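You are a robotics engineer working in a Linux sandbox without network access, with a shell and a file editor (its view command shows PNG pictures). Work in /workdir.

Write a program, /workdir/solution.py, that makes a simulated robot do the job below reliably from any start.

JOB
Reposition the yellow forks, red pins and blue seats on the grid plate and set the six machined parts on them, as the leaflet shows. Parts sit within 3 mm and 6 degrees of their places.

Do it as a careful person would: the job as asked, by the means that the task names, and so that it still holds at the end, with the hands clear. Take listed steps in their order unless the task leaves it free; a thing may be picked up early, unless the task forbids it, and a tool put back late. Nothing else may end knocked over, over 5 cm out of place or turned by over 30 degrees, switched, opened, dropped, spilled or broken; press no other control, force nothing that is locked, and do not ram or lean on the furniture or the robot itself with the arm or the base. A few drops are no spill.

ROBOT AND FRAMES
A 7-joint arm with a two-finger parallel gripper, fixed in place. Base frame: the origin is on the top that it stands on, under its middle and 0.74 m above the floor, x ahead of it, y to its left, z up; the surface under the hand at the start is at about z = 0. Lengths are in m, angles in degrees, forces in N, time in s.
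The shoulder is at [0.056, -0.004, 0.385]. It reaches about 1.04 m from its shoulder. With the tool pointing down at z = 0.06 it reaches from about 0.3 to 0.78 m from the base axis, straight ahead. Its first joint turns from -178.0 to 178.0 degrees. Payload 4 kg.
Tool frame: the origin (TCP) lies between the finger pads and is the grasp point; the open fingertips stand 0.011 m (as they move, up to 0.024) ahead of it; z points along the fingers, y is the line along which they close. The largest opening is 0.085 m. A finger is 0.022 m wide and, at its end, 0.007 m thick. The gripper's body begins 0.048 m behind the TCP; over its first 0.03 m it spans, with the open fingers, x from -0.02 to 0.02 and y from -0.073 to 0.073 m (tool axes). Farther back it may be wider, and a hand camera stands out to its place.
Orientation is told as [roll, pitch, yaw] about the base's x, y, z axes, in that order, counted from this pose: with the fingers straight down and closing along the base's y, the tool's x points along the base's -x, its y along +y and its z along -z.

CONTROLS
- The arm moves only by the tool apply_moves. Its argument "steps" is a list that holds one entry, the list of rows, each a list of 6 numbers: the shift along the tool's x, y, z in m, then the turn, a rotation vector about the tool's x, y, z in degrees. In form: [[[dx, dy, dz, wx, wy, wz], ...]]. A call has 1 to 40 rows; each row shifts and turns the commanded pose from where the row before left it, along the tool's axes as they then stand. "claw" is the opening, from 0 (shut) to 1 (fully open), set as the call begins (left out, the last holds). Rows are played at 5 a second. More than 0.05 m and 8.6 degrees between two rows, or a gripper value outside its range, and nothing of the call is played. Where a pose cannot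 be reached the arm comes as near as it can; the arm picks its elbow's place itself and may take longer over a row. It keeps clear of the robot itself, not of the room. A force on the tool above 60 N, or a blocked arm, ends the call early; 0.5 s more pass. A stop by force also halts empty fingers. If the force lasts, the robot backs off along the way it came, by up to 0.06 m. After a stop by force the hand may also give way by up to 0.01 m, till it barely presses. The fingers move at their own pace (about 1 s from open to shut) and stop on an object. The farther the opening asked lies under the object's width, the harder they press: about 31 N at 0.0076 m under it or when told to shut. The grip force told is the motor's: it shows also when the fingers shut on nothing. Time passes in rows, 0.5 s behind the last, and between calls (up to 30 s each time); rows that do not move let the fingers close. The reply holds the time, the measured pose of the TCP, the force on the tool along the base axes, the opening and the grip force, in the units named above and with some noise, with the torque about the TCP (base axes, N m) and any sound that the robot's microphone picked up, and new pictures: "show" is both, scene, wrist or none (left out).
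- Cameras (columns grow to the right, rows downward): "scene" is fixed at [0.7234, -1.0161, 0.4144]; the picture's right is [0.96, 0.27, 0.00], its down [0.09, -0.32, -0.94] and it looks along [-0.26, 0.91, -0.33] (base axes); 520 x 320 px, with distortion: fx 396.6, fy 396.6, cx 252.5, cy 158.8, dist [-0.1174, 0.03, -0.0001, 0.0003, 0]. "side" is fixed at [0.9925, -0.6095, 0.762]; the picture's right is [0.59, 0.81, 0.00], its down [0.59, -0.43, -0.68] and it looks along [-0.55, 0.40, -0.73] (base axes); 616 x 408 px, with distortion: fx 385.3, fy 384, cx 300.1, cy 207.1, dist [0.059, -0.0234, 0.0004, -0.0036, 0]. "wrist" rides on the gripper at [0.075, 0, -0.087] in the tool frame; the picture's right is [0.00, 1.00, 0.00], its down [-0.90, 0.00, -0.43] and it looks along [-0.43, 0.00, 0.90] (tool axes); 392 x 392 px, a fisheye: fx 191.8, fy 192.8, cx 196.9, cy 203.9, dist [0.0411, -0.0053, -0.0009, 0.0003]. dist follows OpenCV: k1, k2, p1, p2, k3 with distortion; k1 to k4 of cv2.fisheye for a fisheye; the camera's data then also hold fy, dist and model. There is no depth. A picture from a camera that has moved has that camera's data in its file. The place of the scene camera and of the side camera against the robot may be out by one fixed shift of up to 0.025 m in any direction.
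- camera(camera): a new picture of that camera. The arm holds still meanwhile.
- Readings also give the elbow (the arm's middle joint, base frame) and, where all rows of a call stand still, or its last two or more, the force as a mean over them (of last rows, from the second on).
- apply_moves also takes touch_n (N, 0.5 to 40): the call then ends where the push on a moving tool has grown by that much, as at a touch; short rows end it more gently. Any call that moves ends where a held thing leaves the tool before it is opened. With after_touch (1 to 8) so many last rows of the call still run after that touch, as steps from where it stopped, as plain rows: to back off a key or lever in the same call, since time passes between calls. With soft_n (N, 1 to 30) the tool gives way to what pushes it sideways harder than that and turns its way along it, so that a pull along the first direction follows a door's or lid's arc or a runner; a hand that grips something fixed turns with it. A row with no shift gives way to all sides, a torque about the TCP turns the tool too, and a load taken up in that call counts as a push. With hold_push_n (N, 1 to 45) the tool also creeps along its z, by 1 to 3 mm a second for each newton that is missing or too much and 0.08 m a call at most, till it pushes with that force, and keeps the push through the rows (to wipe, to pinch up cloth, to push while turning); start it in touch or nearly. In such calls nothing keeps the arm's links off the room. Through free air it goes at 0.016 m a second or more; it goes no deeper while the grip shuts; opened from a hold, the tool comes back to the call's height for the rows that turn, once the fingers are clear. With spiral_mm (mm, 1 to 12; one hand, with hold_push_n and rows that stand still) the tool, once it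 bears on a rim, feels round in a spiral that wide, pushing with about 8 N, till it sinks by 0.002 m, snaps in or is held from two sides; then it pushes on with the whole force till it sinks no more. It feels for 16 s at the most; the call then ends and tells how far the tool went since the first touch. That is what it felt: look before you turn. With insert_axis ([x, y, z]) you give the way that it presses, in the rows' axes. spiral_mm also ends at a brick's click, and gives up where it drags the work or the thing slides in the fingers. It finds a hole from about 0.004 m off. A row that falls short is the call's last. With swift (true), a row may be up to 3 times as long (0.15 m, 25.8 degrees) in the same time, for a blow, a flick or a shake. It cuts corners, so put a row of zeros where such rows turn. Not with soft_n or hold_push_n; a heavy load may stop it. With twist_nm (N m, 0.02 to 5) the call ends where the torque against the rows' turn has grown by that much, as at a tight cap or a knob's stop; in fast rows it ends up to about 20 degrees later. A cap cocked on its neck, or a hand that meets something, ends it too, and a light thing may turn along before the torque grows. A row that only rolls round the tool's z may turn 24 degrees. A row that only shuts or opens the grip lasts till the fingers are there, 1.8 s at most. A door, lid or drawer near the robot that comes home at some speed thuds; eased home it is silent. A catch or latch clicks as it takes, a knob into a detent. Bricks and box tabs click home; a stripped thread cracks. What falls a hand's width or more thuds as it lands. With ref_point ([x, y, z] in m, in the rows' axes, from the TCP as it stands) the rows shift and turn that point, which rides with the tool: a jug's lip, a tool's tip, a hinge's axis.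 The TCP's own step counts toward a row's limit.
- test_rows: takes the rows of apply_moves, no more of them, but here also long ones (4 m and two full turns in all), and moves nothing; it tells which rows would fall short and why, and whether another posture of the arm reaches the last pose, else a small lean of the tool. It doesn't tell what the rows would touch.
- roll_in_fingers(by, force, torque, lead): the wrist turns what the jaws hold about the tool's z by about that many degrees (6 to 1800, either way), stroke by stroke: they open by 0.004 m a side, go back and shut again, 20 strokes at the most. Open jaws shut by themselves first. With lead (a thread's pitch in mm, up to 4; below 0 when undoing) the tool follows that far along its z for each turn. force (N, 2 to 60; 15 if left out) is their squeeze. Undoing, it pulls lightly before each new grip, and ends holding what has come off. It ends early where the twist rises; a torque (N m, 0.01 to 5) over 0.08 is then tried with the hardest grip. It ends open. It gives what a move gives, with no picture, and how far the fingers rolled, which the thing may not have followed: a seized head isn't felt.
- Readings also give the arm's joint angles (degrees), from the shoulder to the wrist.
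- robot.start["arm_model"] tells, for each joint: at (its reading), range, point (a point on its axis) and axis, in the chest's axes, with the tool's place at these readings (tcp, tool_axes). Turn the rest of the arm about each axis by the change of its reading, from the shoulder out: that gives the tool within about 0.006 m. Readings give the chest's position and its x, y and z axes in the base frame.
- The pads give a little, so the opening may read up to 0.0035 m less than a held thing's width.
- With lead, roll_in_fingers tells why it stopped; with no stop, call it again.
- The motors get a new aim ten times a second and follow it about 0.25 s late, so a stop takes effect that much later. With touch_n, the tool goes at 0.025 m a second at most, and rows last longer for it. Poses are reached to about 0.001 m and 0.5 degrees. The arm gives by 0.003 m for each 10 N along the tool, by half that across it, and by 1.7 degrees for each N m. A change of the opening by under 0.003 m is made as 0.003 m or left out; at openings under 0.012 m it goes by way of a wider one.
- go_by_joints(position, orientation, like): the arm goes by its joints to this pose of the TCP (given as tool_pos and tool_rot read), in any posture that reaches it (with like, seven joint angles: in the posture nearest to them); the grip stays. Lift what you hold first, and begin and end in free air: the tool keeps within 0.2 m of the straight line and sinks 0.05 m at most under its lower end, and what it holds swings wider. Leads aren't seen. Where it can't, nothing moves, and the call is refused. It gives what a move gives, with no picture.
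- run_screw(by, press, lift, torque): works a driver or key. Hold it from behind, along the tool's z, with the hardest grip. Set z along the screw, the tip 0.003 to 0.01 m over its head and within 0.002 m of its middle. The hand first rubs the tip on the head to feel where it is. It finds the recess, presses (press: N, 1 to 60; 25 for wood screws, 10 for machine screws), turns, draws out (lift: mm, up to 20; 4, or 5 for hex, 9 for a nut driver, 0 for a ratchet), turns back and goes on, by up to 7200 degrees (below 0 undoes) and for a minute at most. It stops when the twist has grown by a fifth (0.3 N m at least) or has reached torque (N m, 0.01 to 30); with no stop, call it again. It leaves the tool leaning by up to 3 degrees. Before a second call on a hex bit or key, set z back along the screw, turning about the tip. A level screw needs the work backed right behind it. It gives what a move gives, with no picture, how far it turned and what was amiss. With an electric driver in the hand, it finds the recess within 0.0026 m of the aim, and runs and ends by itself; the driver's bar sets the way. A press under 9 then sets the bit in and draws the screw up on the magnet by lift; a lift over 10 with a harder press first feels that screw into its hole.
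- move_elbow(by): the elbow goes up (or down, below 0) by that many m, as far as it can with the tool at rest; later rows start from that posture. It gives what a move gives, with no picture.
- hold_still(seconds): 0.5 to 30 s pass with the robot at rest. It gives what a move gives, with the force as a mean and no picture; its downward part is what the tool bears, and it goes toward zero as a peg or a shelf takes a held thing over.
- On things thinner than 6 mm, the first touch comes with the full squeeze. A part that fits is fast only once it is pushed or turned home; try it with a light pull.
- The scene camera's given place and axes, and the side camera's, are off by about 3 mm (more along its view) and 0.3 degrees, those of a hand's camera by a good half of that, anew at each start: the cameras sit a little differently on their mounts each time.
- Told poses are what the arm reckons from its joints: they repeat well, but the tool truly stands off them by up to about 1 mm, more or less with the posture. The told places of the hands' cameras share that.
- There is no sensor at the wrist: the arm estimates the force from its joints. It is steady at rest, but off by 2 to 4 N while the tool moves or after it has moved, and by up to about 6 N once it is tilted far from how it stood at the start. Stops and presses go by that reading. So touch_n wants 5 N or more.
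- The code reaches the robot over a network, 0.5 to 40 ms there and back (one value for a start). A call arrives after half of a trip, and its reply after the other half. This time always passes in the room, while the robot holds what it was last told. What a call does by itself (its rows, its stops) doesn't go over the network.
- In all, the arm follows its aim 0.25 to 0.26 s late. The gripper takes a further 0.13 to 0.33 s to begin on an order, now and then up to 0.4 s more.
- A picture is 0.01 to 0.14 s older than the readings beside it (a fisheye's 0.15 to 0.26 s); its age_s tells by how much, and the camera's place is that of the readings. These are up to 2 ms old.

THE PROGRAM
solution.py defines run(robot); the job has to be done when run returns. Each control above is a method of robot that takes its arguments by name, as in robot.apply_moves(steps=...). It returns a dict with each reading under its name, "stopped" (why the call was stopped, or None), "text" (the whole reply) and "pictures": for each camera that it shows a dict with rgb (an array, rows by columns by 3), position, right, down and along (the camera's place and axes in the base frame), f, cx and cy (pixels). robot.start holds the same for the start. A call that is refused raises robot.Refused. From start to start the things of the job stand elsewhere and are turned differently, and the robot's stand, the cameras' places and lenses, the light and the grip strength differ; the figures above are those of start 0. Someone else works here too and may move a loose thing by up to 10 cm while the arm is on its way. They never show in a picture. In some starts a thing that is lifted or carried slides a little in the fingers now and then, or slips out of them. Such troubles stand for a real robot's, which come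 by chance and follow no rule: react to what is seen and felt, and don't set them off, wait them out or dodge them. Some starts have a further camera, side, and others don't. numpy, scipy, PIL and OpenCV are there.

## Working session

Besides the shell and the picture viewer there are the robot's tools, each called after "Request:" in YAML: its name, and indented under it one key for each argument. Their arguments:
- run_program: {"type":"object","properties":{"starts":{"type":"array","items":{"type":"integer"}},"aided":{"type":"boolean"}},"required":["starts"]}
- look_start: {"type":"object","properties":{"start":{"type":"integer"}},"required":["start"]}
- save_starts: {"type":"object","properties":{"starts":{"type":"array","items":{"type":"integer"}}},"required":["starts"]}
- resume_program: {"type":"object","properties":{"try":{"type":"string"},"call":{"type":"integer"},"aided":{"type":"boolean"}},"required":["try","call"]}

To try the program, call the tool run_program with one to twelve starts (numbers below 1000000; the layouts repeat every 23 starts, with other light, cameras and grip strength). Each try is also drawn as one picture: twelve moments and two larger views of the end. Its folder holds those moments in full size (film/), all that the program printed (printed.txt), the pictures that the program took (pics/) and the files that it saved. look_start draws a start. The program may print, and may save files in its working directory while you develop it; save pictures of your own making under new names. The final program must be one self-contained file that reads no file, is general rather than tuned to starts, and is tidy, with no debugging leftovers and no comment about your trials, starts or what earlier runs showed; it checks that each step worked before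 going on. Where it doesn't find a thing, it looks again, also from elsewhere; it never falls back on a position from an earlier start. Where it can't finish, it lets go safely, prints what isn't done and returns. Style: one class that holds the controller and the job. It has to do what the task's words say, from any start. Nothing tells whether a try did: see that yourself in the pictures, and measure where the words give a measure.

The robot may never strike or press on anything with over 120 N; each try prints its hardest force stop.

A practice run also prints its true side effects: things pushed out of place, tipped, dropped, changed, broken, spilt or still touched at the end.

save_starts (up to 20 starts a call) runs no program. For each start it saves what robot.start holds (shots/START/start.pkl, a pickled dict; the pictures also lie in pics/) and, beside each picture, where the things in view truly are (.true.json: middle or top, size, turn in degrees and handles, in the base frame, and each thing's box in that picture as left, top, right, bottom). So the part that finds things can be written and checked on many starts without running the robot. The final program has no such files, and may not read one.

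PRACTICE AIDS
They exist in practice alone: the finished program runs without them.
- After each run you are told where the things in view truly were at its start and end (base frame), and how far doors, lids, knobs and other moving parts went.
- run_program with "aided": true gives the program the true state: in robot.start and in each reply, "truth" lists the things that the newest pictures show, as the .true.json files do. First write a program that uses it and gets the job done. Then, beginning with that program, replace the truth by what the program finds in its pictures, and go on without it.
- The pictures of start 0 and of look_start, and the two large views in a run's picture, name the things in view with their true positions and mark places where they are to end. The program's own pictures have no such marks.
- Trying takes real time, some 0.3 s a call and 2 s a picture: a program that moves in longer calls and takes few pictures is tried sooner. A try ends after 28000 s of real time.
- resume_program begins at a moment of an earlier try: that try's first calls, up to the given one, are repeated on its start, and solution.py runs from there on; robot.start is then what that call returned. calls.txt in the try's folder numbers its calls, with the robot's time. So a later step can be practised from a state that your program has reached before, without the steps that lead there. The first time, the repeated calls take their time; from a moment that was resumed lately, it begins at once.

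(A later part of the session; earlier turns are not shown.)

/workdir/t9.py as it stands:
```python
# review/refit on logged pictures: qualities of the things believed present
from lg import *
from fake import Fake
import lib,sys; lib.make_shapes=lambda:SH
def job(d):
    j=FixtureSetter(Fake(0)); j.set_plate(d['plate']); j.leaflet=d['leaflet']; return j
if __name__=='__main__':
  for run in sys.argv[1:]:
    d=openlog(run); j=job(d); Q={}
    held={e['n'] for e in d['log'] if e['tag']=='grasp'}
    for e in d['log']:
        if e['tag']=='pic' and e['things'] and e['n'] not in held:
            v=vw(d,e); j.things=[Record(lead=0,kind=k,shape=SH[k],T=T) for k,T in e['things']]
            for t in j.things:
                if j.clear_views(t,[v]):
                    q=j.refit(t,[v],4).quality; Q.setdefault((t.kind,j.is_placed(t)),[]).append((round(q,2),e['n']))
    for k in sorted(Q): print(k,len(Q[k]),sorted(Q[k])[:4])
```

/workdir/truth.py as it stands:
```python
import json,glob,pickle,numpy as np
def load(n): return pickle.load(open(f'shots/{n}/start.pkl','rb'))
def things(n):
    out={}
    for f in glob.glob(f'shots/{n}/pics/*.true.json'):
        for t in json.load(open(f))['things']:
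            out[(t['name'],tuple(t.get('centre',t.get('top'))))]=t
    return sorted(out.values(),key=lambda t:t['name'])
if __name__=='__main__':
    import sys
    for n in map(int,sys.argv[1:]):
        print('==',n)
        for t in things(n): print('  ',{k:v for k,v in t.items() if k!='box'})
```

```bash
cd /workdir && cat src/k_ctl.py
```

```text
# ---------------------------------------------------------------- the robot

class Trouble(Exception):
    """A step that did not come off."""


class FixtureSetter:
    """The controller and the job."""

    def __init__(self, robot):
        self.robot = robot
        self.reading = robot.start
        self.shapes = make_shapes()
        self.mount = np.eye(4)
        self.white = np.ones(3)
        self.plate = None
        self.floor = np.zeros(MAP_SIZE, np.float32)
        self.walls = np.zeros(MAP_SIZE, np.float32)
        self.leaflet = None
        self.things = []
        self.lost = []
        self.held = None
        self.grasp = None
        self.picked = None
        self.camera = carry(inverse(self.tool), robot.start["pictures"]["wrist"]["position"])
        self.bans = []
        self.last = None
        self.studied = np.zeros(3)
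        self.steps = [[make_place(*row) for row in step] for step in STEPS]
        self.places = sum(self.steps, [])

    # -- moving

    @property
    def tool(self):
        R = Rotation.from_euler("xyz", self.reading["tool_rot"], degrees=True).as_matrix() @ DOWN
        return pose(R, self.reading["tool_pos"])

    @property
    def opening(self):
        return self.reading["gripper_width"]

    @property
    def joints(self):
        return np.array(self.reading["joint angles"], float)

    def note(self, reading):
        """Keeps a reading, and notices when the held thing slips."""
        before, self.reading = self.opening, reading
        if self.held is not None and (before - self.opening > 4 * MM or "left the tool" in str(reading["stopped"])):
            raise Trouble(f"the {self.held.kind} slipped")

    def glide(self, goals, step=0.04, rest=0, **options):
        """Moves straight through the poses.  Tells whether it got to the end unstopped."""
        rows, T = [], self.tool
        for goal in goals:
            shift, spin = goal[:3, 3] - T[:3, 3], rotation_vector(T[:3, :3].T @ goal[:3, :3])
            count = int(max(np.linalg.norm(shift) / step, np.degrees(np.linalg.norm(spin)) / 8)) + 1
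            for k in range(count):
                R = T[:3, :3] @ Rotation.from_rotvec(spin * k / count).as_matrix()
                rows.append(np.r_[R.T @ shift / count, np.degrees(spin) / count].tolist())
            T = goal
        rows += [[0.0] * 6] * rest
        for k in range(0, len(rows), 40):
            self.note(self.robot.apply_moves(steps=[rows[k:k + 40]], **options))
            if self.reading["stopped"]:
                return False
        return True

    def open_to(self, width):
        self.glide([], rest=1, claw=float(np.clip(width / MAX_OPENING, 0, 1)))

    def room(self, without=(), extra=()):
        solids = [carry(t.T, t.shape.solid) for t in self.things if t is not self.held
                  and not any(t is other for other in without)]
        return make_room(self.floor, self.walls, solids + list(extra))

    def load_points(self):
        """Points on the hand and on what it holds, in the tool frame."""
        points = hand_points(self.opening)[::2]
        return points if self.held is None else np.r_[points, carry(self.grasp, self.held.shape.skin)]

    def posture(self):
        """The present posture, as it would be with the elbow straight up."""
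        both = postures(self.tool)[0][0]
        return both[np.argmin(abs(both - self.joints).sum(1))]

    def go_by_joints(self, q):
        T = forward(q)[0]
        angles = Rotation.from_matrix(T[:3, :3] @ DOWN).as_euler("xyz", degrees=True)
        self.note(self.robot.go_by_joints(position=T[:3, 3].tolist(), orientation=angles.tolist(), like=q.tolist()))
        if self.reading["stopped"]:
            self.glide([shifted(self.tool, 0.05 * Z)], step=0.02)
            raise Trouble("the arm was stopped on its way")

    def swing(self, qa, qb, splits=3):
        """Goes by the joints from one posture to another, in parts that keep near a straight line."""
        path = forward(np.linspace(qa, qb, 21))[0][:, :3, 3]
        direct = np.linalg.norm(path - np.linspace(path[0], path[-1], 21), axis=1).max() < 0.15
        if not splits or direct and path[:, 2].min() > min(path[0, 2], path[-1, 2]) - 0.035:
            try:
                return self.go_by_joints(qb)
            except self.robot.Refused:
                if not splits:
                    raise Trouble("the arm refused a move") from None
        self.swing(qa, (qa + qb) / 2, splits - 1)
        self.swing((qa + qb) / 2, qb, splits - 1)

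    def travel(self, goal, **options):
        """Rises, goes over to above the goal and comes down to it."""
        room, points, now = self.room(), self.load_points(), self.posture()
        starts = [(cost, q) for cost, q, _ in ways_off(self.tool, room, points) if abs(q - now).max() < 100]
        ends = [(cost, q) for cost, q, sure in ways_off(goal, room, points) if sure]
        stops = find_route(room, points, starts, ends)
        if stops is None:
            raise Trouble("no clear way for the arm")
        path = np.concatenate([np.linspace(a, b, 60) for a, b in zip(stops, stops[1:])])
        poses = forward(path)[0]
        tame = np.all(np.isfinite(postures(poses)[1]).any(1)) and abs(path[:, 5]).min() > 14
        if tame and abs(now - self.joints).max() < 20:
            gone = np.cumsum(np.maximum(np.linalg.norm(np.diff(poses[:, :3, 3], axis=0), axis=1) / 0.038,
                                        abs(np.diff(path, axis=0)).sum(1) / 22))
            marks = np.searchsorted(gone, np.linspace(0, gone[-1], int(gone[-1] / 2) + 2)[1:-1])
            self.glide([poses[0], *poses[marks + 1], poses[-1], goal], rest=1, **options)
        else:
            # A move by the joints starts from wherever the arm has put its elbow, so it is planned after rising.
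            for rise in (0.004, 0.04, 0.09, 0.15):
                self.glide([shifted(poses[0], rise * Z)], **options)
                stops = find_route(room, points, [(0, self.joints)], ends)
                if stops is not None:
                    break
            else:
                raise Trouble("no clear way for the arm")
            for a, b in zip(stops, stops[1:]):
                self.swing(a, b)
            self.glide([goal], rest=1)
        if not self.is_at(goal, 8 * MM, 3):
            raise Trouble("the arm did not get where it should")

    def is_at(self, goal, distance, degrees):
        return np.linalg.norm((goal - self.tool)[:3, 3]) < distance and twist(goal, self.tool) < degrees

    # -- looking

    def picture(self):
        shot = self.robot.camera(camera="wrist")["pictures"]["wrist"]
        view = make_view(shot, self.mount, self.tool, self.opening)
        classify(view, self.white)
        if self.leaflet is not None:
            weigh(view, self.plate, self.leaflet)
        return view

    def squared(self, view):
        """The view, moved so that the plate's holes in it lie where they belong."""
        view.T = self.plate @ inverse(plate_as_seen(view, self.plate)) @ view.T
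        return view

    def look_at(self, target, distance, side=None, unlike=()):
        """Takes a picture of a point, from as straight above as is handy.

        side is the heading that the camera should have; unlike are views that
        this one should differ from.
        """
        eyes = target - SLANTS[:, :, 2] * distance
        R = SLANTS @ turn(Y, 8)
        goals = pose(R, eyes - R @ self.camera)
        q, strain = postures(goals)
        room = self.room()
        cost = strain + abs(q - self.posture()).max(2) / 90 + np.where(arm_clear(room, q), 0, np.inf)
        cost = cost.min(1) + (angle_between(SLANTS[:, :, 2], -Z) / 25) ** 2
        if side is not None:
            cost += (wrap(heading(R[:, :, 0]) - side) / 50) ** 2
        for view in unlike:
            cost += 6 * np.clip(1 - angle_between(view.T[:3, 3] - target, eyes - target) / 30, 0, 1)
        sight = np.linspace(eyes, target + 0.05 * Z, 30, axis=1)
        cost += 5 * ((room.tops[map_cells(sight)] > sight[..., 2]) | (stand_distance(sight) <= 0)).any(1)
        points = self.load_points()
        usable = [k for k in np.argsort(cost)[:150] if np.isfinite(cost[k])]
        at = carry(goals[usable], points)
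        clear = (room.transit[map_cells(at)] < at[..., 2]).all(1) & (stand_distance(at).min(1, initial=1) > 0.02)
        for k in np.array(usable, int)[clear][:3]:
            try:
                self.travel(goals[k])
                return self.picture()
            except Trouble:
                continue
        return None

    def find_the_plate(self):
        """Finds the plate and, from it, where the bench ends."""
        pictures = self.robot.start["pictures"]
        plates = (find_plate(make_view(pictures[name])) for name in ("wrist", "side", "scene") if name in pictures)
        self.plate = next((T for T in plates if T is not None), None)
        self.walls[:] = 0.23
        for way, side in itertools.product((0, 25, -25), (90, 0)):
            if self.plate is None:
                view = self.look_at(turn(Z, way) @ [0.5, 0, 0], 0.48, side)
                self.plate = view and find_plate(view)
        if self.plate is None:
            raise Trouble("the plate was not found")
        self.set_plate(self.plate)
        local = carry(inverse(self.plate), map_grid().reshape(-1, 3)).reshape(*MAP_SIZE, 3)
        behind = local[..., 1] - PLATE_HALF[1]
        self.walls = np.select([behind > 0.27, behind > 0.05], [1.0, np.minimum(0.09 + 2 * (behind - 0.05), 0.28)],
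                               0.09).astype(np.float32)

    def set_plate(self, plate):
        self.plate = plate
        local = (map_grid() - plate[:3, 3]) @ plate[:3, :3]
        self.floor = (np.all(abs(local[..., :2]) < PLATE_HALF, -1) * PLATE_TOP).astype(np.float32)

    def survey(self):
        """Pictures the whole bench from above."""
        spots = [(0, 0.03, 0), (0.33, 0.08, -90), (0.33, -0.2, -90), (0, -0.22, -90), (-0.33, -0.2, 90),
                 (-0.33, 0.08, 90), (0, 0.05, 180)]
        views = []
        for x, y, side in spots:
            target = carry(self.plate, [x, y, -PLATE_TOP])
            while stand_distance(target + 0.08 * Z) < 0.06:
                target[:2] += unit(target[:2] - PLATFORM.mean(0)[:2]) * 0.01
            views.append(self.look_at(target, 0.33, heading(self.plate[:3, 0]) + side))
        return [view for view in views if view is not None]

    def take_stock(self):
        """Measures the plate, the camera, the leaflet and every thing on the bench."""
        self.find_the_plate()
        views = self.survey()
        plate = next((T for T in map(find_plate, views) if T is not None), self.plate)
        plate, self.mount = calibrate(views, plate)
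        self.set_plate(plate)
        self.white = white_balance(views, plate)
        for view in views:
            view.T = view.told @ self.mount
            classify(view, self.white)
        self.leaflet = find_leaflet(views, plate)
        if self.leaflet is None:
            raise Trouble("the leaflet was not found")
        self.walls = wall_heights(map_grid(), plate, self.leaflet)
        for view in views:
            weigh(view, plate, self.leaflet)
        self.discover(views, plate[:3, 3], 0.62)

    def missing(self):
        return [kind for kind, count in COUNTS.items() for _ in range(count - sum(t.kind == kind for t in self.things))]

    def recall(self, hopes, views, least):
        """Adds to the known things those missing ones that the views show where they are hoped to be."""
        for thing in hopes:
            near = self.clear_views(thing, views) if thing.kind in self.missing() else []
            if len(near) > 1:
                fit = max((self.refit(thing, [view]) for view in near), key=lambda fit: fit.quality)
                if fit.quality > least + 0.2 * (not self.is_placed(fit)) and self.has_room(fit):
                    self.things.append(fit)

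    def discover(self, views, middle, reach):
        """Adds to the known things those missing ones that the views show near a point."""
        self.recall(self.lost[::-1], views, 0.42)
        borne = [hole for p in self.places if p.kind not in PEGGED and self.filled(p) for hole in p.holes]
        for place in self.places:
            if place.kind in self.missing() and set(place.holes) & set(borne) and not self.filled(place):
                self.things.append(self.as_placed(place))
        self.things += recognise(self.shapes, self.missing(), self.things, views, self.plate, self.leaflet, middle, reach)

    def has_room(self, fit, instead=None):
        """Whether a thing can be where a fit puts it, for all the other things."""
        return not any(overlap(fit.shape, fit.T, t) for t in self.things
                       if t is not instead and (t.kind == fit.kind or not self.is_placed(t)))

    def clear_views(self, thing, views):
        """Those of the views that show the thing from near by, with little in front of it."""
        points, others, clear = carry(thing.T, thing.shape.inner), self.neighbours(thing), []
        points = points[points[:, 2] >= np.percentile(points[:, 2], 35)]
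        for view in best_views(views, points.mean(0)):
            eye = view.T[:3, 3]
            covered = np.any([~in_sight(view, points)] + [hidden(*other, points, eye) for other in others], 0)
            if np.linalg.norm(eye - points.mean(0)) < 0.36 and covered.mean() < 0.25 \
                    and visible_edges(thing.shape, thing.T, view, others)[2].sum() > 20:
                clear.append(view)
        return clear

    def review(self, views):
        """Forgets the things that the views show to be gone from where they were, and lists them."""
        seen = [(thing, self.clear_views(thing, views)) for thing in self.things if thing is not self.held]
        gone = [thing for thing, near in seen if near and self.refit(thing, near, 4).quality < 0.2]
        for thing in gone:
            self.forget(thing)
        return gone

    def forget(self, thing):
        self.things = [t for t in self.things if t is not thing]
        self.lost.append(thing)

    def search(self, spot, views=()):
        """Looks for missing things round a spot from several sides, then over the whole bench."""
        views = list(views)
        self.walls, walls = np.maximum(self.walls, 0.08), self.walls
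        try:
            for distance in (0.24, 0.24, 0.32, 0.32):
                view = self.look_at(spot * [1, 1, 0] + PLATE_TOP * Z, distance, unlike=views)
                views += [] if view is None else [self.squared(view)]
                if len(views) > 1:
                    self.review(views)
                    self.discover(views, spot, distance * 0.8)
                if not self.missing():
                    return
            overview = self.survey()
            self.review(overview)
            self.discover(overview, self.plate[:3, 3], 0.62)
            self.recall([self.as_placed(place) for place in self.places], views + overview, 0.3)
        finally:
            self.walls = walls

    def find_anew(self, thing, views=()):
        self.forget(thing)
        self.search(carry(thing.T, thing.shape.middle), views)

    def as_placed(self, place):
        return make_thing(place.kind, self.shapes[place.kind], self.plate @ place.on_plate)

    def neighbours(self, thing):
        return [(t.shape, t.T) for t in self.things if t is not thing and t is not self.held
                and np.linalg.norm((t.T - thing.T)[:3, 3]) < 0.12]

    def refit(self, thing, views, reach=6, anew=False):
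        """The thing as the views show it near where it was, or right on its place if that suits them as well.

        With anew, all the other ways in which it could lie there are tried too.
        """
        kind, shape, others = thing.kind, thing.shape, self.neighbours(thing)
        best = fitted_either_way(kind, shape, thing.T, views, reach, others, thing.lead)
        if anew:
            rivals = candidates(kind, shape, views, carry(thing.T, shape.middle) * [1, 1, 0], self.plate, others)
            best = max([best] + [fit for fit in rivals if fit.merit > best.merit + 0.08 and self.has_room(fit, thing)],
                       key=lambda fit: fit.merit)
        for place in self.places:
            if self.sits(thing, place, 3) or self.sits(best, place, 3):
                goals = self.plate @ place.on_plate @ symmetries(kind)
                goal = goals[np.argmin(twist(goals, thing.T))]
                loose = (1, 1, 0.02, 15 if kind == "shaft" else 0.02, 0.02, 1)
                T, quality = fit_pose(shape, goal, views, loose, self.plate[:3, :3], 4, others=others)
                seated = make_thing(kind, shape, T, quality)
                if quality > best.quality - 0.15 and self.sits(seated, place, 1.5):
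                    seated.T = T if kind == "shaft" else goal
                    return seated
        return best

    def confirm(self, thing, view):
        """Measures the thing anew in a close view.  If it isn't there, it is searched for."""
        fit = self.refit(thing, [view], anew=not self.is_placed(thing))
        if fit.quality > (0.33 if mean_shift(thing.shape, thing.T, fit.T) < 3.5 * MM or self.is_placed(fit) else 0.48):
            thing.T, thing.lead = fit.T, fit.lead
            return True
        self.find_anew(thing, [view])
        return False
```

```bash
cd /workdir && cat src/l_job.py; cat x_dbg.py; cat build.py
```

```text
    # -- planning

    def sits(self, thing, place, slack=1.0):
        """Whether the thing is on the place."""
        if thing.kind != place.kind:
            return False
        goals = self.plate @ place.on_plate @ symmetries(thing.kind)
        off = carry(goals, thing.shape.middle) - carry(thing.T, thing.shape.middle)
        if thing.kind in (*ROUND, "shaft"):
            axis = 0 if thing.kind == "shaft" else 2
            turned = angle_between(goals[:, :3, axis], thing.T[:3, axis])
        else:
            turned = twist(goals, thing.T)
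        return bool(np.any((np.linalg.norm(off, axis=1) < 2.4 * MM * slack) & (turned < 4.5 * slack)))

    def is_placed(self, thing):
        return any(self.sits(thing, place) for place in self.places)

    def filled(self, place):
        return any(self.sits(thing, place) for thing in self.things)

    def stations(self, thing, places, room, without=()):
        """The stations at those of the places that no stray thing covers."""
        strays = [carry(t.T, t.shape.skin) for t in self.things
                  if not any(t is other for other in (thing, *without)) and not self.is_placed(t)]
        strays = np.concatenate(strays or [np.full((1, 3), 9.0)]) @ [1, 1j, 0]
        stations = []
        for place in places:
            T = place.T if place.on_plate is None else self.plate @ place.on_plate
            near = strays[abs(strays - T[:2, 3] @ [1, 1j]) < 0.1]
            if abs(near[:, None] - carry(T, thing.shape.skin) @ [1, 1j, 0]).min(initial=1) > 4 * MM:
                stations.append(make_station(thing, T, room, self.bans))
                stations[-1].place = place
        return stations

    def stopovers(self, thing, room, keep_off=()):
        """Free holes and places on the bench where the thing can be left for a while."""
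        holes = []
        for place in hole_places(thing.kind):
            at = carry(self.plate @ place.on_plate, thing.shape.skin)
            if room.transit[map_cells(at)].max() < PLATE_TOP + MARGINS[3] + MM:
                holes.append((abs(np.linalg.norm(at.mean(0)[:2]) - 0.48), place, at.mean(0)))
        holes = [place for _, place, at in sorted(holes, key=lambda h: h[0])
                 if all(np.linalg.norm(at - point) > 0.11 for point in keep_off)]
        ways = [way for lie, way in zip(LYING[thing.kind], thing.shape.ways) if lie in STABLE[thing.kind]]
        bench = [Record(on_plate=None, T=shifted(T, spot)) for spot in free_spots(room, self.plate, 3, keep_off)
                 for way in ways for T in way.T[::3]]
        return holes[:30 if thing.kind == "fork" else 6] + bench

    def plan(self, thing, places, regrip=2 * REGRIP_COST, without=()):
        """The cost and the first move of the best way for a thing to one of the places.

        Stopovers are considered if the direct way costs more than regrip.
        """
        room = self.room([thing, *without])
        start = make_station(thing, thing.T, room, self.bans, self.tool)
        ends = self.stations(thing, places, room, without)
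        way = cheapest_way(thing, start, [], ends)
        if way[0] > regrip and ends and np.isfinite(start.best).any():
            stops = self.stations(thing, self.stopovers(thing, room), room, without)
            way = min(way, cheapest_way(thing, start, stops, ends), key=lambda w: w[0])
        return way

    def plan_with_grasp(self, move):
        """A move that suits the way in which the held thing now sits, or None."""
        hold = inverse(self.grasp)[None]
        grips = Record(hold=hold, heads=hold, width=np.array([move.width]), cost=np.zeros(1), family=np.zeros(1, int))
        thing = Record(kind=self.held.kind, shape=Record(**{**vars(self.held.shape), "grips": grips}))
        room = self.room()
        for places in ([move.place], self.stopovers(thing, room)):
            ends = self.stations(thing, places, room, [self.held])
            cost, new = cheapest_way(thing, in_the_hand(self.tool @ self.grasp), [], ends)
            if new is not None:
                return new
        return None

    def blockers(self, thing, places):
        """Stray things without which there would be a way for the thing."""
        points = [carry(thing.T, thing.shape.middle)] + [(self.plate @ place.on_plate)[:3, 3] for place in places]
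        gaps = [(min(np.linalg.norm(carry(t.T, t.shape.skin) - point, axis=1).min() for point in points), t)
                for t in self.things if t is not thing and not self.is_placed(t)]
        near = [t for gap, t in sorted(gaps, key=lambda g: g[0]) if gap < 0.17]
        if not near or self.plan(thing, places, without=near)[1] is None:
            return []
        for other in near[::-1]:
            fewer = [t for t in near if t is not other]
            if self.plan(thing, places, without=fewer)[1] is not None:
                near = fewer
        return near

    # -- handling

    def hover(self, thing, move):
        """Goes to just short of a grip and looks.  Tells whether the thing and its neighbours are still there."""
        try:
            self.travel(move.pick @ pose(p=-BACK_OFF * Z), claw=move.opening / MAX_OPENING)
        except Trouble:
            self.bans.append(move.pick)
            raise
        view = self.picture()
        if not self.confirm(thing, view):
            return False
        gone = self.review([view])
        if gone:
            self.search(carry(gone[0].T, gone[0].shape.middle), [view])
        return not gone

    def pick(self, thing, move):
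        """Grips the thing from the pose over it and lifts it clear."""
        near = move.pick @ pose(p=-14 * MM * Z)
        self.glide([move.pick @ pose(p=-BACK_OFF * Z), near], step=0.012, claw=move.opening / MAX_OPENING)
        self.glide([move.pick], step=0.005, touch_n=10)
        tool = self.tool
        if self.is_at(move.pick, 3.5 * MM, 3):
            self.open_to(0)
        if not -4.5 * MM < self.opening - move.width < 3 * MM:
            self.bans.append(move.pick)
            self.withdraw(move.opening)
            self.find_anew(thing)
            raise Trouble(f"the grip on the {thing.kind} failed")
        off = carry(inverse(move.pick), tool[:3, 3]) * [1, 0, 1]
        self.held, self.grasp, self.picked = thing, inverse(move.hold @ pose(p=off)), tool
        self.glide([shifted(self.tool, 18 * MM * Z)], step=0.01)
        rise = np.concatenate([carry(shifted(self.tool, h * Z), self.load_points()) for h in (0.02, 0.04, 0.06, 0.09)])
        if stand_distance(rise).min() < 6 * MM:
            self.glide([self.tool @ pose(p=-BACK_OFF * Z)], step=0.015)

    def withdraw(self, opening):
        """Opens the fingers and draws them back."""
        if self.held is not None:
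            self.held.T, self.held = self.tool @ self.grasp, None
        self.open_to(opening)
        self.glide([self.tool @ pose(p=-BACK_OFF * Z)], step=0.02, rest=1)

    def measure_grasp(self, view):
        """Sees how the thing sits in the fingers: as it was gripped, unless the picture says otherwise."""
        shape, T, axes = self.held.shape, self.tool @ self.grasp, self.tool[:3, :3]
        still, quality = fit_pose(shape, T, [view], (1.5, 1.5, 0.6, 0.7, 0.7, 1), axes @ self.picked[:3, :3].T, 4)
        pivot = self.tool @ pose(p=10 * MM * Z)
        starts = [shifted(pivot @ pose(turn(Y, angle)) @ inverse(pivot) @ T, -drop * Z)
                  for angle in (0, -12, 12, -25, 25) for drop in (0, 5 * MM, 10 * MM)]
        slid, rival = max((fit_pose(shape, start, [view], (4, 0.7, 4, 2, 8, 2), axes, 6) for start in starts),
                          key=lambda fit: fit[1])
        if max(quality, rival) > 0.3:
            self.grasp = inverse(self.tool) @ (slid if rival > quality + 0.12 else still)

    def aim(self, move, plate):
        """The tool's pose that sets the held thing on its place."""
        goal = plate @ inverse(self.plate) @ move.goal
        if self.held.kind in (*ROUND, "shaft"):
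            axis, play = (X, 0.1) if self.held.kind == "shaft" else (Z, 20)
            spins = pose(turn(axis, np.arange(-play, play, 0.25)))
            goal = goal @ spins[np.argmin(twist(goal @ spins, self.tool @ self.grasp))]
        return goal @ inverse(self.grasp)

    def push_home(self, home, depth):
        """Slides the held thing down onto its place.  Tells whether it got there."""
        press = MM if self.held.kind == "shaft" else 3.5 * MM
        self.glide([shifted(home, (depth + 3 * MM) * Z)], step=0.01)
        self.glide([shifted(home, (depth - 2 * MM) * Z), shifted(home, -press * Z)], step=0.003, touch_n=15)
        if self.tool[2, 3] - home[2, 3] > 3 * MM:
            self.note(self.robot.apply_moves(steps=[[[0.0] * 6] * 5], hold_push_n=10, spiral_mm=4,
                                             insert_axis=(-self.tool[2, :3]).tolist()))
        return self.tool[2, 3] - home[2, 3] < 3 * MM

    def lower(self, goal):
        """Takes the held thing to the bench, feels for it and lets go."""
        self.travel(shifted(goal, 0.015 * Z))
        self.glide([shifted(goal, -0.035 * Z)], step=0.004, touch_n=10)
        self.grasp = inverse(self.tool) @ shifted(self.tool @ self.grasp, (goal - self.tool)[2, 3] * Z)
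        self.glide([shifted(self.tool, MM * Z)])
        self.withdraw(self.opening + ROOM_TO_OPEN)

    def put(self, move):
        """Carries the held thing to its place, sets it there and lets go."""
        planned, home = self.grasp, move.goal @ inverse(self.grasp)
        for _ in range(7):
            if move.place.on_plate is None:
                return self.lower(home)
            over = (move.place.depth + 12 * MM) * Z
            if self.is_at(shifted(home, over), 0.035, 25):
                self.glide([shifted(self.tool, max(0, home[2, 3] + over[2] - self.tool[2, 3]) * Z), shifted(home, over)],
                           step=0.01, rest=1)
            else:
                self.travel(shifted(home, over))
            view = self.picture()
            self.measure_grasp(view)
            middle = self.held.shape.middle
            if np.linalg.norm(carry(planned, middle) - carry(self.grasp, middle)) > 4 * MM or twist(planned, self.grasp) > 8:
                planned, move = self.grasp, self.plan_with_grasp(move)
                if move is None:
                    break
                home = move.goal @ inverse(self.grasp)
                continue
            home = self.aim(move, plate_as_seen(view, self.plate))
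            if self.is_at(shifted(home, over), 5 * MM, 5) and self.push_home(home, move.place.depth):
                self.glide([shifted(self.tool, MM * Z)])
                return self.withdraw(move.width + ROOM_TO_OPEN)
        raise Trouble(f"the {self.held.kind} did not go onto its place")

    def set_down(self):
        """Lowers the held thing onto a free spot of the bench; it may hang lower in the fingers than it was gripped."""
        self.grasp = inverse(self.tool) @ shifted(self.tool @ self.grasp, -0.02 * Z)
        for spot in free_spots(self.room(), self.plate, 3):
            for R in (self.tool[:3, :3], turn(Z, heading(spot) - heading(self.tool[:3, 3])) @ self.tool[:3, :3],
                      turn(Z, heading(spot) + 90) @ DOWN):
                at = self.load_points() @ R.T
                goal = pose(R, spot - at[np.argmin(at[:, 2])])
                if np.isfinite(postures(goal)[1]).any():
                    return self.lower(goal)
        raise Trouble("no free spot was found on the bench")

    def recover(self):
        """After a mishap: empties the hand, and finds what it held."""
        thing, self.reading = self.held, self.robot.hold_still(seconds=1.0)
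        if self.opening > 2.5 * MM:
            self.glide([shifted(self.tool, 0.03 * Z)], step=0.015)
            self.set_down()
            self.confirm(thing, self.picture())
        else:
            self.held, spot = None, self.tool[:3, 3]
            self.forget(thing)
            above = shifted(self.tool, max(0.03, 0.13 - spot[2]) * Z)
            if not self.glide([above], step=0.02):
                self.glide([above], step=0.02)
            self.open_to(MAX_OPENING)
            self.search(spot)

    def drag(self, thing):
        """Draws a thing that can't be gripped toward more room, with the fingertips on its back."""
        tool, by = plan_drag(thing, self.room([thing]), self.plate)
        if tool is None:
            raise Trouble(f"no grip was found for the {thing.kind}")
        self.open_to(0)
        self.travel(shifted(tool, 0.015 * Z))
        self.glide([shifted(tool, -4 * MM * Z)], step=0.003, touch_n=6)
        self.glide([shifted(self.tool, by)], step=0.004, hold_push_n=6, insert_axis=(-self.tool[2, :3]).tolist())
        self.glide([shifted(self.tool, 0.05 * Z)], step=0.02)
        self.open_to(MAX_OPENING)

    # -- the job

    def bring(self, thing, places):
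        """Makes the first move of the thing's way to one of the places.  Tells whether there is a way."""
        if thing.lead < 0.3 and (view := self.look_at(carry(thing.T, thing.shape.middle), 0.17)):
            if not self.confirm(thing, view):
                return True
        for looks in range(5):
            move = self.plan(thing, places, REGRIP_COST * (2 if thing is not self.last else 5))[1]
            if move is None:
                return False
            if not (looks and self.is_at(move.pick @ pose(p=-BACK_OFF * Z), 15 * MM, 16)):
                planned = thing.T
                if not self.hover(thing, move):
                    break
                if looks < 2 or mean_shift(thing.shape, planned, thing.T) > 2.5 * MM:
                    continue
            self.pick(thing, move)
            self.bans.append(move.goal @ move.hold)
            self.put(move)
            self.bans, self.last = [], thing
            self.confirm(thing, self.squared(self.picture()))
            break
        return True

    def make_way(self, thing, places):
        """Where no grip suits: looks more closely; after that, moves what is in the way or drags the thing free."""
        middle = carry(thing.T, thing.shape.middle)
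        if np.linalg.norm(self.studied - middle) < 8 * MM:
            busy = [middle] + [(self.plate @ place.on_plate)[:3, 3] for place in self.places]
            blockers = self.blockers(thing, places)
            if any(self.bring(other, self.stopovers(other, self.room([other]), busy)) for other in blockers):
                return
            thing = (blockers + [thing])[0]
            self.drag(thing)
        self.studied, self.bans = middle, []
        self.find_anew(thing)

    def advance(self, places):
        """Does the next thing toward filling the places."""
        spare = [t for t in self.things if t.kind == places[0].kind and not self.is_placed(t)]
        if not spare:
            return self.search(self.plate[:3, 3])
        costs = np.array([self.plan(thing, places, np.inf)[0] for thing in spare])
        # Awkward things go first, while the plate is still empty round their places.
        order = np.argsort(np.where(costs < 2 * REGRIP_COST, -costs, -np.inf))
        order = sorted(order, key=lambda k: spare[k] is not self.last)
        if not any(self.bring(spare[k], places) for k in order):
            self.make_way(spare[order[0]], places)

    def open_places(self):
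        """The unfilled places of the first step that isn't done."""
        unfilled = ([p for p in step if not self.filled(p)] for step in self.steps)
        return next((places for places in unfilled if places), [])

    def fill_places(self):
        tries = {}
        while places := self.open_places():
            name = places[0].kind, len(places)
            tries[name] = tries.get(name, 0) + 1
            if tries[name] > 24:
                raise Trouble(f"the {places[0].kind} would not go on")
            try:
                self.recover() if self.held else self.advance(places)
            except (Trouble, self.robot.Refused) as trouble:
                print(f"Trying again: {trouble}.")

    def inspect(self):
        """Looks once more at the machined parts; each can only lie right if what bears it does."""
        views = [self.look_at(carry(self.plate, [x, y, 0.02]), 0.22) for x, y in ((-0.09, -0.01), (0.12, 0.05))]
        views = [self.squared(view) for view in views if view is not None]
        for thing in [t for t in self.things if t.kind not in PEGGED]:
            middle = carry(thing.T, thing.shape.middle)
            near = self.clear_views(thing, views)
            if not near or not self.is_placed(fit := self.refit(thing, near[:1])) or fit.quality < 0.45:
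                view = self.look_at(middle, 0.17, unlike=near)
                if view is not None:
                    self.confirm(thing, self.squared(view))

    def leave(self):
        """Lets go of whatever is in the hand and lifts the hand clear."""
        for _ in range(3):
            try:
                if self.held:
                    self.recover()
                return self.glide([shifted(self.tool, max(0, 0.2 - self.tool[2, 3]) * Z)], claw=1.0)
            except (Trouble, self.robot.Refused) as trouble:
                print(f"While letting go: {trouble}.")

    def do_job(self):
        try:
            self.take_stock()
            for _ in range(3):
                self.fill_places()
                self.inspect()
                if not self.open_places():
                    break
        except (Trouble, self.robot.Refused) as trouble:
            print(f"Stopping: {trouble}.")
        finally:
            self.leave()
        undone = [p for p in self.places if not self.filled(p)]
        print("Not done: " + ", ".join(f"{p.kind} at {'-'.join(p.holes)}" for p in undone) if undone else "All is in place.")
def run(robot):
    import pickle,time,traceback,sys
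    np.set_printoptions(precision=1,suppress=True,linewidth=200)
    LOG=[]; JL=[]; out=open('dbg.txt','w'); ST={}; DROP=0; RNG=np.random.default_rng(int(abs(robot.start['tool_pos'][0])*1e4)+1)
    class Proxy:
        Refused=robot.Refused; start=robot.start; n=0
        def __getattr__(s,k):
            def f(**a):
                Proxy.n+=1
                if DROP and k=='apply_moves' and j.held is not None and ST.get('drop') is not None:
                    rows=a['steps'][0]; ST['drop']-=len(rows)
                    if ST['drop']<=0:
                        cut=len(rows)+ST['drop']; ST['drop']=None
                        if cut>0: Proxy.n+=1; robot.apply_moves(**dict(a,steps=[rows[:cut]]))
                        r=robot.apply_moves(steps=[[[0.0]*6]],claw=min(1,j.opening/0.085+0.12)); r=robot.apply_moves(steps=[[[0.0]*6]],claw=0.0); Proxy.n+=1
                        say('DROPPED',j.held.kind,np.array(r['tool_pos'])*1e3); return dict(r,stopped='the held thing left the tool')
                try: r=getattr(robot,k)(**a)
                except robot.Refused as e: say('REFUSED',k,str(e)[:30],j.joints,np.array(a.get('like',0))); raise
                if r.get('stopped') and 'as was asked' not in str(r['stopped']): say('STOP',k,str(r['stopped'])[:90])
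                if 'short' in r.get('text',''): say('SHORT',r['text'][:200].replace('\n',' '))
                if 'sound' in r.get('text',''): say('SOUND',[l for l in r['text'].split('\n') if 'sound' in l])
                if k=='go_by_joints' and abs(np.array(r['joint angles'])-a['like']).max()>8: say('POSTURE',np.array(r['joint angles']),np.array(a['like']))
                if 'joint angles' in r: JL.append((Proxy.n,k,a,r['joint angles'],r['tool_pos'],r['tool_rot'],r.get('stopped'),r.get('force')))
                if r.get('truth'): ST['truth']=r['truth']
                return r
            return f
    def say(*a): print('[%d t%.0f]'%(Proxy.n,j.reading['time_s']),*a,file=out,flush=True)
    def terr(kind,shape,T):
        c=carry(T,shape.middle); tt=[t for t in ST.get('truth',[]) if 'centre' in t and kind.split()[-1] in t['name']]
        if not tt: return ''
        t=min(tt,key=lambda t:np.linalg.norm(c-t['centre'])); return 'err %s tilt %.0f/%s'%((c-t['centre'])*1e3,angle_between(T[:3,2],Z),t.get('tilt'))
    def slim(view): return {a:b for a,b in vars(view).items() if a not in('maps','image','evidence','usable','level')}
    def keep(tag,kind,T,view,**k): LOG.append(dict(tag=tag,n=Proxy.n,kind=kind,T=T,view=slim(view),truth=ST.get('truth'),**k))
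    class J(FixtureSetter):
        def picture(s):
            v=FixtureSetter.picture(s); keep('pic',None,None,v,things=[(t.kind,t.T) for t in s.things]); return v
        def confirm(s,thing,view,*a,**k):
            T0=thing.T; f=s.refit(thing,[view],anew=not s.is_placed(thing)); keep('confirm',thing.kind,T0,view,others=[(t.kind,t.T) for t in s.things if t is not thing])
            say('confirm',thing.kind,'q %.2f moved %.1f %.1f'%(f.quality,np.linalg.norm(carry(f.T,thing.shape.middle)-carry(T0,thing.shape.middle))*1e3,twist(f.T,T0)),terr(thing.kind,thing.shape,f.T),'PLACED'*s.is_placed(f),'lead %.2f'%f.lead if f.lead<1 else '')
            return FixtureSetter.confirm(s,thing,view,*a,**k)
        def pick(s,thing,move):
            say('PICK',thing.kind,thing.T[:3,3]*1e3,'tilt %.0f w %.0f open %d ->'%(angle_between(move.pick[:3,2],-Z),move.width*1e3,move.opening*1e3),getattr(move.place,'holes','bench'),'tilt %.0f'%angle_between((move.goal@move.hold)[:3,2],-Z))
            ST['drop']=None; FixtureSetter.pick(s,thing,move)
            if DROP and RNG.random()<DROP: ST['drop']=int(RNG.integers(1,11))
        def measure_grasp(s,view):
            g=s.grasp; keep('grasp',s.held.kind,s.tool@g,view,picked=s.picked); FixtureSetter.measure_grasp(s,view); m=s.held.shape.middle
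            say('grasp w %.1f'%(s.opening*1e3),(carry(s.grasp,m)-carry(g,m))*1e3,np.degrees(rotation_vector(s.grasp[:3,:3]@g[:3,:3].T)),terr(s.held.kind,s.held.shape,s.tool@s.grasp))
        def push_home(s,home,depth):
            t=s.reading['time_s']; r=FixtureSetter.push_home(s,home,depth)
            say('push',r,'%.1fs'%(s.reading['time_s']-t),(s.tool-home)[:3,3]*1e3,'F',np.array(s.reading['force'])); return r
        def lower(s,goal):
            t=s.held; FixtureSetter.lower(s,goal); say('lowered',goal[:3,3]*1e3,(s.tool@pose(p=BACK_OFF*Z)-goal)[:3,3]*1e3)
        def search(s,*a,**k):
            say('SEARCH',s.missing()); FixtureSetter.search(s,*a,**k); say('searched; missing',s.missing())
        def recover(s,*a,**k):
            say('RECOVER',s.held and s.held.kind,s.opening); return FixtureSetter.recover(s,*a,**k)
        def drag(s,thing):
            say('DRAG',thing.kind,thing.T[:3,3]*1e3); FixtureSetter.drag(s,thing); say('dragged')
        def forget(s,thing):
            say('forget',thing.kind,thing.T[:3,3]*1e3); return FixtureSetter.forget(s,thing)
    import builtins; globals()['print']=lambda *a,**k:(builtins.print(*a,**k),k or builtins.print('***',*a,file=out,flush=True))
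    j=J(Proxy()); t0=time.time()
    try: j.do_job()
    except Exception: traceback.print_exc(file=sys.stdout)
    say('END real %.0f cpu %.0f'%(time.time()-t0,time.process_time()))
    if j.plate is not None:
        pickle.dump(dict(log=LOG,joints=JL,plate=j.plate,leaflet=j.leaflet,white=j.white,mount=j.mount,things=[(t.kind,t.T) for t in j.things]),open('log.pkl','wb'))
import glob,sys
src=''.join(open(f).read() for f in sorted(glob.glob('/workdir/src/*.py')))
open('/workdir/lib.py','w').write(src)
if len(sys.argv)>1:
    extra=open(sys.argv[1]).read() if sys.argv[1]!='final' else ''
    open('/workdir/solution.py','w').write(src.rstrip('\n')+'\n'+('\n\n'+extra if extra else ''))
```

```bash
cd /workdir && cat lg.py t29.py jl.py ed.py odd.sh dl.sh; python3 - <<'E'
import pickle
d=pickle.load(open('runs/020_start1/log.pkl','rb'))
e=[e for e in d['log'] if e['tag']=='grasp'][3]
print(e['kind']); 
for t in e['truth'][:4]: print(t)
E
```

```text
from sv import *
def openlog(run):
    d=pickle.load(open(glob.glob(f'runs/{run}*/log.pkl')[0],'rb')); return d
def vw(d,e):
    v=Record(**e['view']); classify(v,d['white']); weigh(v,d['plate'],d['leaflet']); return v
def show(run,ns,N=300,c=4,fit=True):
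    d=openlog(run); ims=[]
    for e in d['log']:
        if e['n'] in ns and e['tag']!='pic':
            v=vw(d,e); T=e['T']; q=0
            if fit and e['tag']=='confirm':
                f=fitted(e['kind'],SH[e['kind']],T,[v],6,[(SH[k],t) for k,t in e['others'] if np.linalg.norm((t-T)[:3,3])<0.12]); T,q=f.T,f.quality
            if fit and e['tag']=='grasp': T,q=fit_pose(SH[e['kind']],T,[v],(4,0.5,4,1.2,6,1.2),v.tool[:3,:3],6)
            ims.append(overlay(SH[e['kind']],T,v,N,txt='%d %s %.2f'%(e['n'],e['tag'],q)))
    sheet(ims,c)
if __name__=='__main__':
    import sys; show(sys.argv[1],list(map(int,sys.argv[2:])),400,3)
from t16 import *
ims=[]
for run,n in (('022_start40',232),('022_start43',403),('020_start6',150)):
    d=openlog(run); e=[e for e in d['log'] if e['n']==n and e['tag']=='grasp'][0]; v=vw(d,e); j=job(d); put_at(j,v.tool,v.opening); j.held=make_thing('pin',SH['pin'],e['T']); j.grasp=inverse(j.tool)@e['T']; j.picked=e['picked']
    ims.append(overlay(SH['pin'],e['T'],v,330)); j.measure_grasp(v); ims.append(overlay(SH['pin'],j.tool@j.grasp,v,330))
sheet(ims[::2]+ims[1::2],3)
# jl.py run a b : per-call joints / pose / force
import pickle,sys,glob,numpy as np
np.set_printoptions(precision=0,suppress=True,linewidth=200)
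d=pickle.load(open(glob.glob(f'runs/{sys.argv[1]}*/log.pkl')[0],'rb'))
for n,k,a,q,p,r,s,F in d['joints']:
    if int(sys.argv[2])<=n<=int(sys.argv[3]) and k!='camera': print(n,k[:5],len(a['steps'][0]) if 'steps' in a else '',{x:(round(y,2)) for x,y in a.items() if x in('claw','touch_n','hold_push_n')} or '',np.array(q),np.array(p)*1e3,np.array(r),np.array(F),(s or '')[:60])
def sub(f,a,b):
    f='/workdir/src/'+f; s=open(f).read(); assert s.count(a)==1,(f,s.count(a),a); open(f,'w').write(s.replace(a,b))
def between(f,a,b,new):
    f='/workdir/src/'+f; s=open(f).read(); i=s.index(a); k=s.index(b,i+1) if b else len(s); open(f,'w').write(s[:i]+new+s[k:])
# unusual lines of runs
for r in "$@"; do for d in runs/$r*; do echo "== $d"; grep -E 'STOP|POSTURE|DRAG|SHORT|SOUND|\*\*\*|forget|RECOVER [a-z]|push False|END' $d/dbg.txt | cut -c1-130 | head -${N:-14}; done; done
# dl.sh run from to : log lines between two call numbers
awk -F'[][ ]' -v a=${2:-0} -v b=${3:-9999} '$1==""{n=$2} n>=a && n<=b' runs/$1*/dbg.txt | grep -v REFUSED | cut -c1-150
pin
{'name': 'yellow fork', 'centre': [0.514, -0.195, 0.045], 'size': [0.08, 0.036, 0.075], 'yaw': -90.0, 'tilt': 0, 'foot_top_z': [0.007, 0.082]}
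{'name': 'yellow fork', 'centre': [0.626, -0.196, 0.045], 'size': [0.08, 0.036, 0.075], 'yaw': 90.0, 'tilt': 0, 'foot_top_z': [0.007, 0.082]}
{'name': 'red locating pin', 'centre': [0.706, -0.17, 0.024], 'size': [0.024, 0.024, 0.047], 'yaw': 17.0, 'tilt': 0, 'foot_top_z': [0.0, 0.047]}
{'name': 'red locating pin', 'centre': [0.477, 0.065, 0.024], 'size': [0.024, 0.024, 0.047], 'yaw': 94.0, 'tilt': 0, 'foot_top_z': [0.0, 0.047]}
```

```bash
cd /workdir && grep -h "grasp w" runs/02[02]_*/dbg.txt | wc -l; for r in runs/02[02]_*; do grep -H "grasp w" $r/dbg.txt | python3 -c "
import sys,re
for l in sys.stdin:
    v=[list(map(float,x.split())) for x in re.findall(r'\[([-\d\.\s]+)\]',l.split('grasp',1)[1])]
    import numpy as np
    if np.linalg.norm(v[0])>2.5 or np.linalg.norm(v[1])>5 or (len(v)>2 and np.linalg.norm(v[2])>3): print(l.strip()[5:].replace('/dbg.txt',''))
"; done
```

```text
94
022_start21:[141 t293] grasp w 68.0 [-6.6  0.6 -1.3] [-0.2 -1.7 -0.4] err [ 0.2 -0.2 -1.7] tilt 2/2
022_start21:[343 t651] grasp w 37.6 [-1.3  0.4 -3.6] [ 0.4 -4.3  0.3] err [ 2.  -1.6  0.9] tilt 4/2
022_start21:[364 t695] grasp w 37.2 [0.2 0.2 3.4] [ 0.1 16.   0. ] err [ 0.3 -1.8  1.2] tilt 16/4
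022_start22:[84 t183] grasp w 14.1 [2.2 0.4 5.8] [ 0.3 -5.1  0.1] err [-0.3  1.7  1.1] tilt 5/7
022_start26:[46 t108] grasp w 67.9 [0.3 0.1 1.1] [ 0.2  0.2 -0.1] err [-3.2  0.5 -0.5] tilt 0/0
022_start26:[342 t607] grasp w 31.8 [-2.5  0.6  1.3] [ 0.1 -0.2  0.4] err [-1.1  0.2  0.5] tilt 0/0
022_start26:[380 t679] grasp w 22.0 [-0.7  0.3 -1.2] [0.2 0.2 0.1] err [-2.2 -1.6 -2.4] tilt 0/179
022_start31:[34 t85] grasp w 67.8 [-1.1  0.5  2.3] [-0.1 -0.2  0.1] err [-1.  -0.1  1.5] tilt 0/4
022_start40:[81 t179] grasp w 68.0 [-0.4  0.2 -0.6] [-0.   0.8 -0.3] err [-3.1  0.1  0.9] tilt 1/1
022_start40:[232 t439] grasp w 23.6 [-3.5  0.3  6.4] [ 0.2 28.   0.3] err [ 0.   3.6 -4.4] tilt 28/0
022_start43:[403 t874] grasp w 23.6 [-3.1  0.6  4.6] [-0.2 21.6 -0.3] err [ 3.6 -0.8 -5.2] tilt 22/0
022_start43:[408 t887] grasp w 23.6 [ 0.2 -0.1 -0.1] [ 0.1 -0.1  0.1] err [ 1.2  0.3 -5.2] tilt 0/22
022_start43:[413 t897] grasp w 23.6 [ 0.1 -0.1 -0. ] [ 0.1 -0.1  0.1] err [ 0.6  0.6 -5.1] tilt 1/24
022_start43:[415 t899] grasp w 23.6 [ 0.2  0.2 -0.1] [ 0. -0.  0.] err [ 0.7  0.2 -4.7] tilt 0/24
022_start43:[447 t963] grasp w 23.9 [ 0.3  0.4 -0.1] [ 1.7 13.   1. ] err [ 1.1 -0.1 -0.5] tilt 13/15
022_start43:[660 t1356] grasp w 38.0 [-3.4 -0.4  1.7] [-0.8 -0.4 -0.8] err [ 0.4 -1.  -1.8] tilt 1/0
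```

```bash
cd /workdir && export OMP_NUM_THREADS=1 OPENBLAS_NUM_THREADS=1 && cat t16.py sv.py ov.py | head -80; cat > t31.py <<'E'
# collect in-hand fits with truth
from t16 import *
rows=[]
for f in sorted(glob.glob('runs/0[12][0289]_*/log.pkl')):
    run=f.split('/')[1]
    if run<'018': continue
    d=pickle.load(open(f,'rb'))
    for e in d['log']:
        if e['tag']=='grasp' and e.get('truth') and 'picked' in e:
            rows.append(dict(run=run,e=e,white=d['white'],plate=d['plate'],leaflet=d['leaflet']))
print(len(rows)); pickle.dump(rows,open('cache/grasps.pkl','wb'))
E
python3 t31.py
```

```text
from t9 import *
def put_at(j,T,w,q=None):
    q=postures(T)[0][0][np.argmin(postures(T)[1][0])] if q is None else q
    j.reading=dict(j.reading,tool_pos=T[:3,3],tool_rot=Rotation.from_matrix(T[:3,:3]@DOWN).as_euler('xyz',degrees=True),gripper_width=w); j.reading['joint angles']=q
def state(run,n):
    d=openlog(run); j=job(d); j.walls=wall_heights(map_grid(),j.plate,j.leaflet); e=[e for e in d['log'] if e['n']==n and e['tag']=='confirm'][0]
    t=Record(lead=0,kind=e['kind'],shape=SH[e['kind']],T=e['T']); j.things=[Record(lead=0,kind=k,shape=SH[k],T=T) for k,T in e['others']]+[t]; put_at(j,e['view']['tool'],e['view']['opening']); return j,t
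if __name__=='__main__':
    np.set_printoptions(precision=2)
    j,t=state('015_start7',72); c,m=j.plan(t,j.open_places(),15)
    put_at(j,shifted(m.pick,0.018*Z),m.width); j.held=t; j.grasp=inverse(m.hold); goal=shifted(m.goal@m.hold,0.025*Z)
    room=j.room(); pts=j.load_points(); lifts=np.array([0, 0.025, 0.05, 0.08, 0.12, 0.16, 0.21, 0.27, 0.34])
    for T in (j.tool,goal):
        q,s=postures(shifted(T,lifts[:,None]*Z)); print(q[0].round(),s.T,[[way_clear(room,q[k,w],q[k,w],pts) for k in range(9)] for w in (0,1)])
from ov import *
import glob,os
from truth import things as truth_things
def raw(n):
    pl,vs=pickle.load(open(glob.glob(f'runs/0[01][019]_start{n}/survey.pkl')[0],'rb'))
    return pl,[Record(**v) for v in vs]
def loadsv(n):
    f=f'cache/sv{n}.pkl'
    if not os.path.exists(f):
        pl,vs=raw(n)
        p=next((T for T in map(find_plate,vs) if T is not None),None)
        pl2,mount=calibrate(vs,pl if p is None else p)
        os.makedirs('cache',exist_ok=True); pickle.dump((pl2,mount,p is None),open(f,'wb'))
    pl,mount,miss=pickle.load(open(f,'rb')); _,vs=raw(n)
    for v in vs: v.T=v.told@mount
    return pl,vs,mount
SH=make_shapes()
def prep(n):
    pl,vs,mount=loadsv(n); w=white_balance(vs,pl)
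    for v in vs: classify(v,w)
    lf=find_leaflet(vs,pl)
    for v in vs: weigh(v,pl,lf)
    return pl,vs,lf
def tr(n): return [dict(t,kind=NAME.get(t['name'],t['name'])) for t in truth_things(n) if NAME.get(t['name'],t['name']) in COUNTS]
from lib import *
import pickle
np.set_printoptions(precision=4,suppress=True,linewidth=170)
def overlay(shape,T,view,N=300,half=None,txt='',match=True):
    c=carry(T,shape.middle); ext=np.ptp(shape.edges[:,0],axis=0).max()
    u=project(view,c); h=(half or ext*0.68)/np.linalg.norm(c-view.T[:3,3])*view.f[0]*1.1; k=N/2/h
    im=cv2.warpAffine(view.rgb[...,::-1].copy(),np.array([[k,0,N/2-k*u[0]],[0,k,N/2-k*u[1]]]),(N,N),flags=cv2.INTER_CUBIC)
    im=(255*(im/255.)**0.7).astype(np.uint8)
    m=match_edges(shape,T,view,1.5)
    for p,w,mn,o in zip(m.pixels,m.weight,m.main,m.off):
        q=((p-u)*k+N/2)*16; col=(255,0,255) if mn else (255,255,0)
        if mn and (w<0.5 or abs(o)>0.8): col=(0,0,255)
        cv2.circle(im,tuple(q.astype(int)),16,col,-1,cv2.LINE_AA,4)
    cv2.putText(im,txt,(3,14),0,0.45,(255,255,255),1); return im
def sheet(ims,c=6,name='v/a.png'):
    ims=list(ims)
    while len(ims)%c: ims.append(ims[0]*0)
    cv2.imwrite(name,np.vstack([np.hstack(ims[i:i+c]) for i in range(0,len(ims),c)]))
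NAME={'yellow fork':'fork','red locating pin':'pin','blue seat':'seat','brass shaft':'shaft','black tie bar':'tie bar'}
368
```

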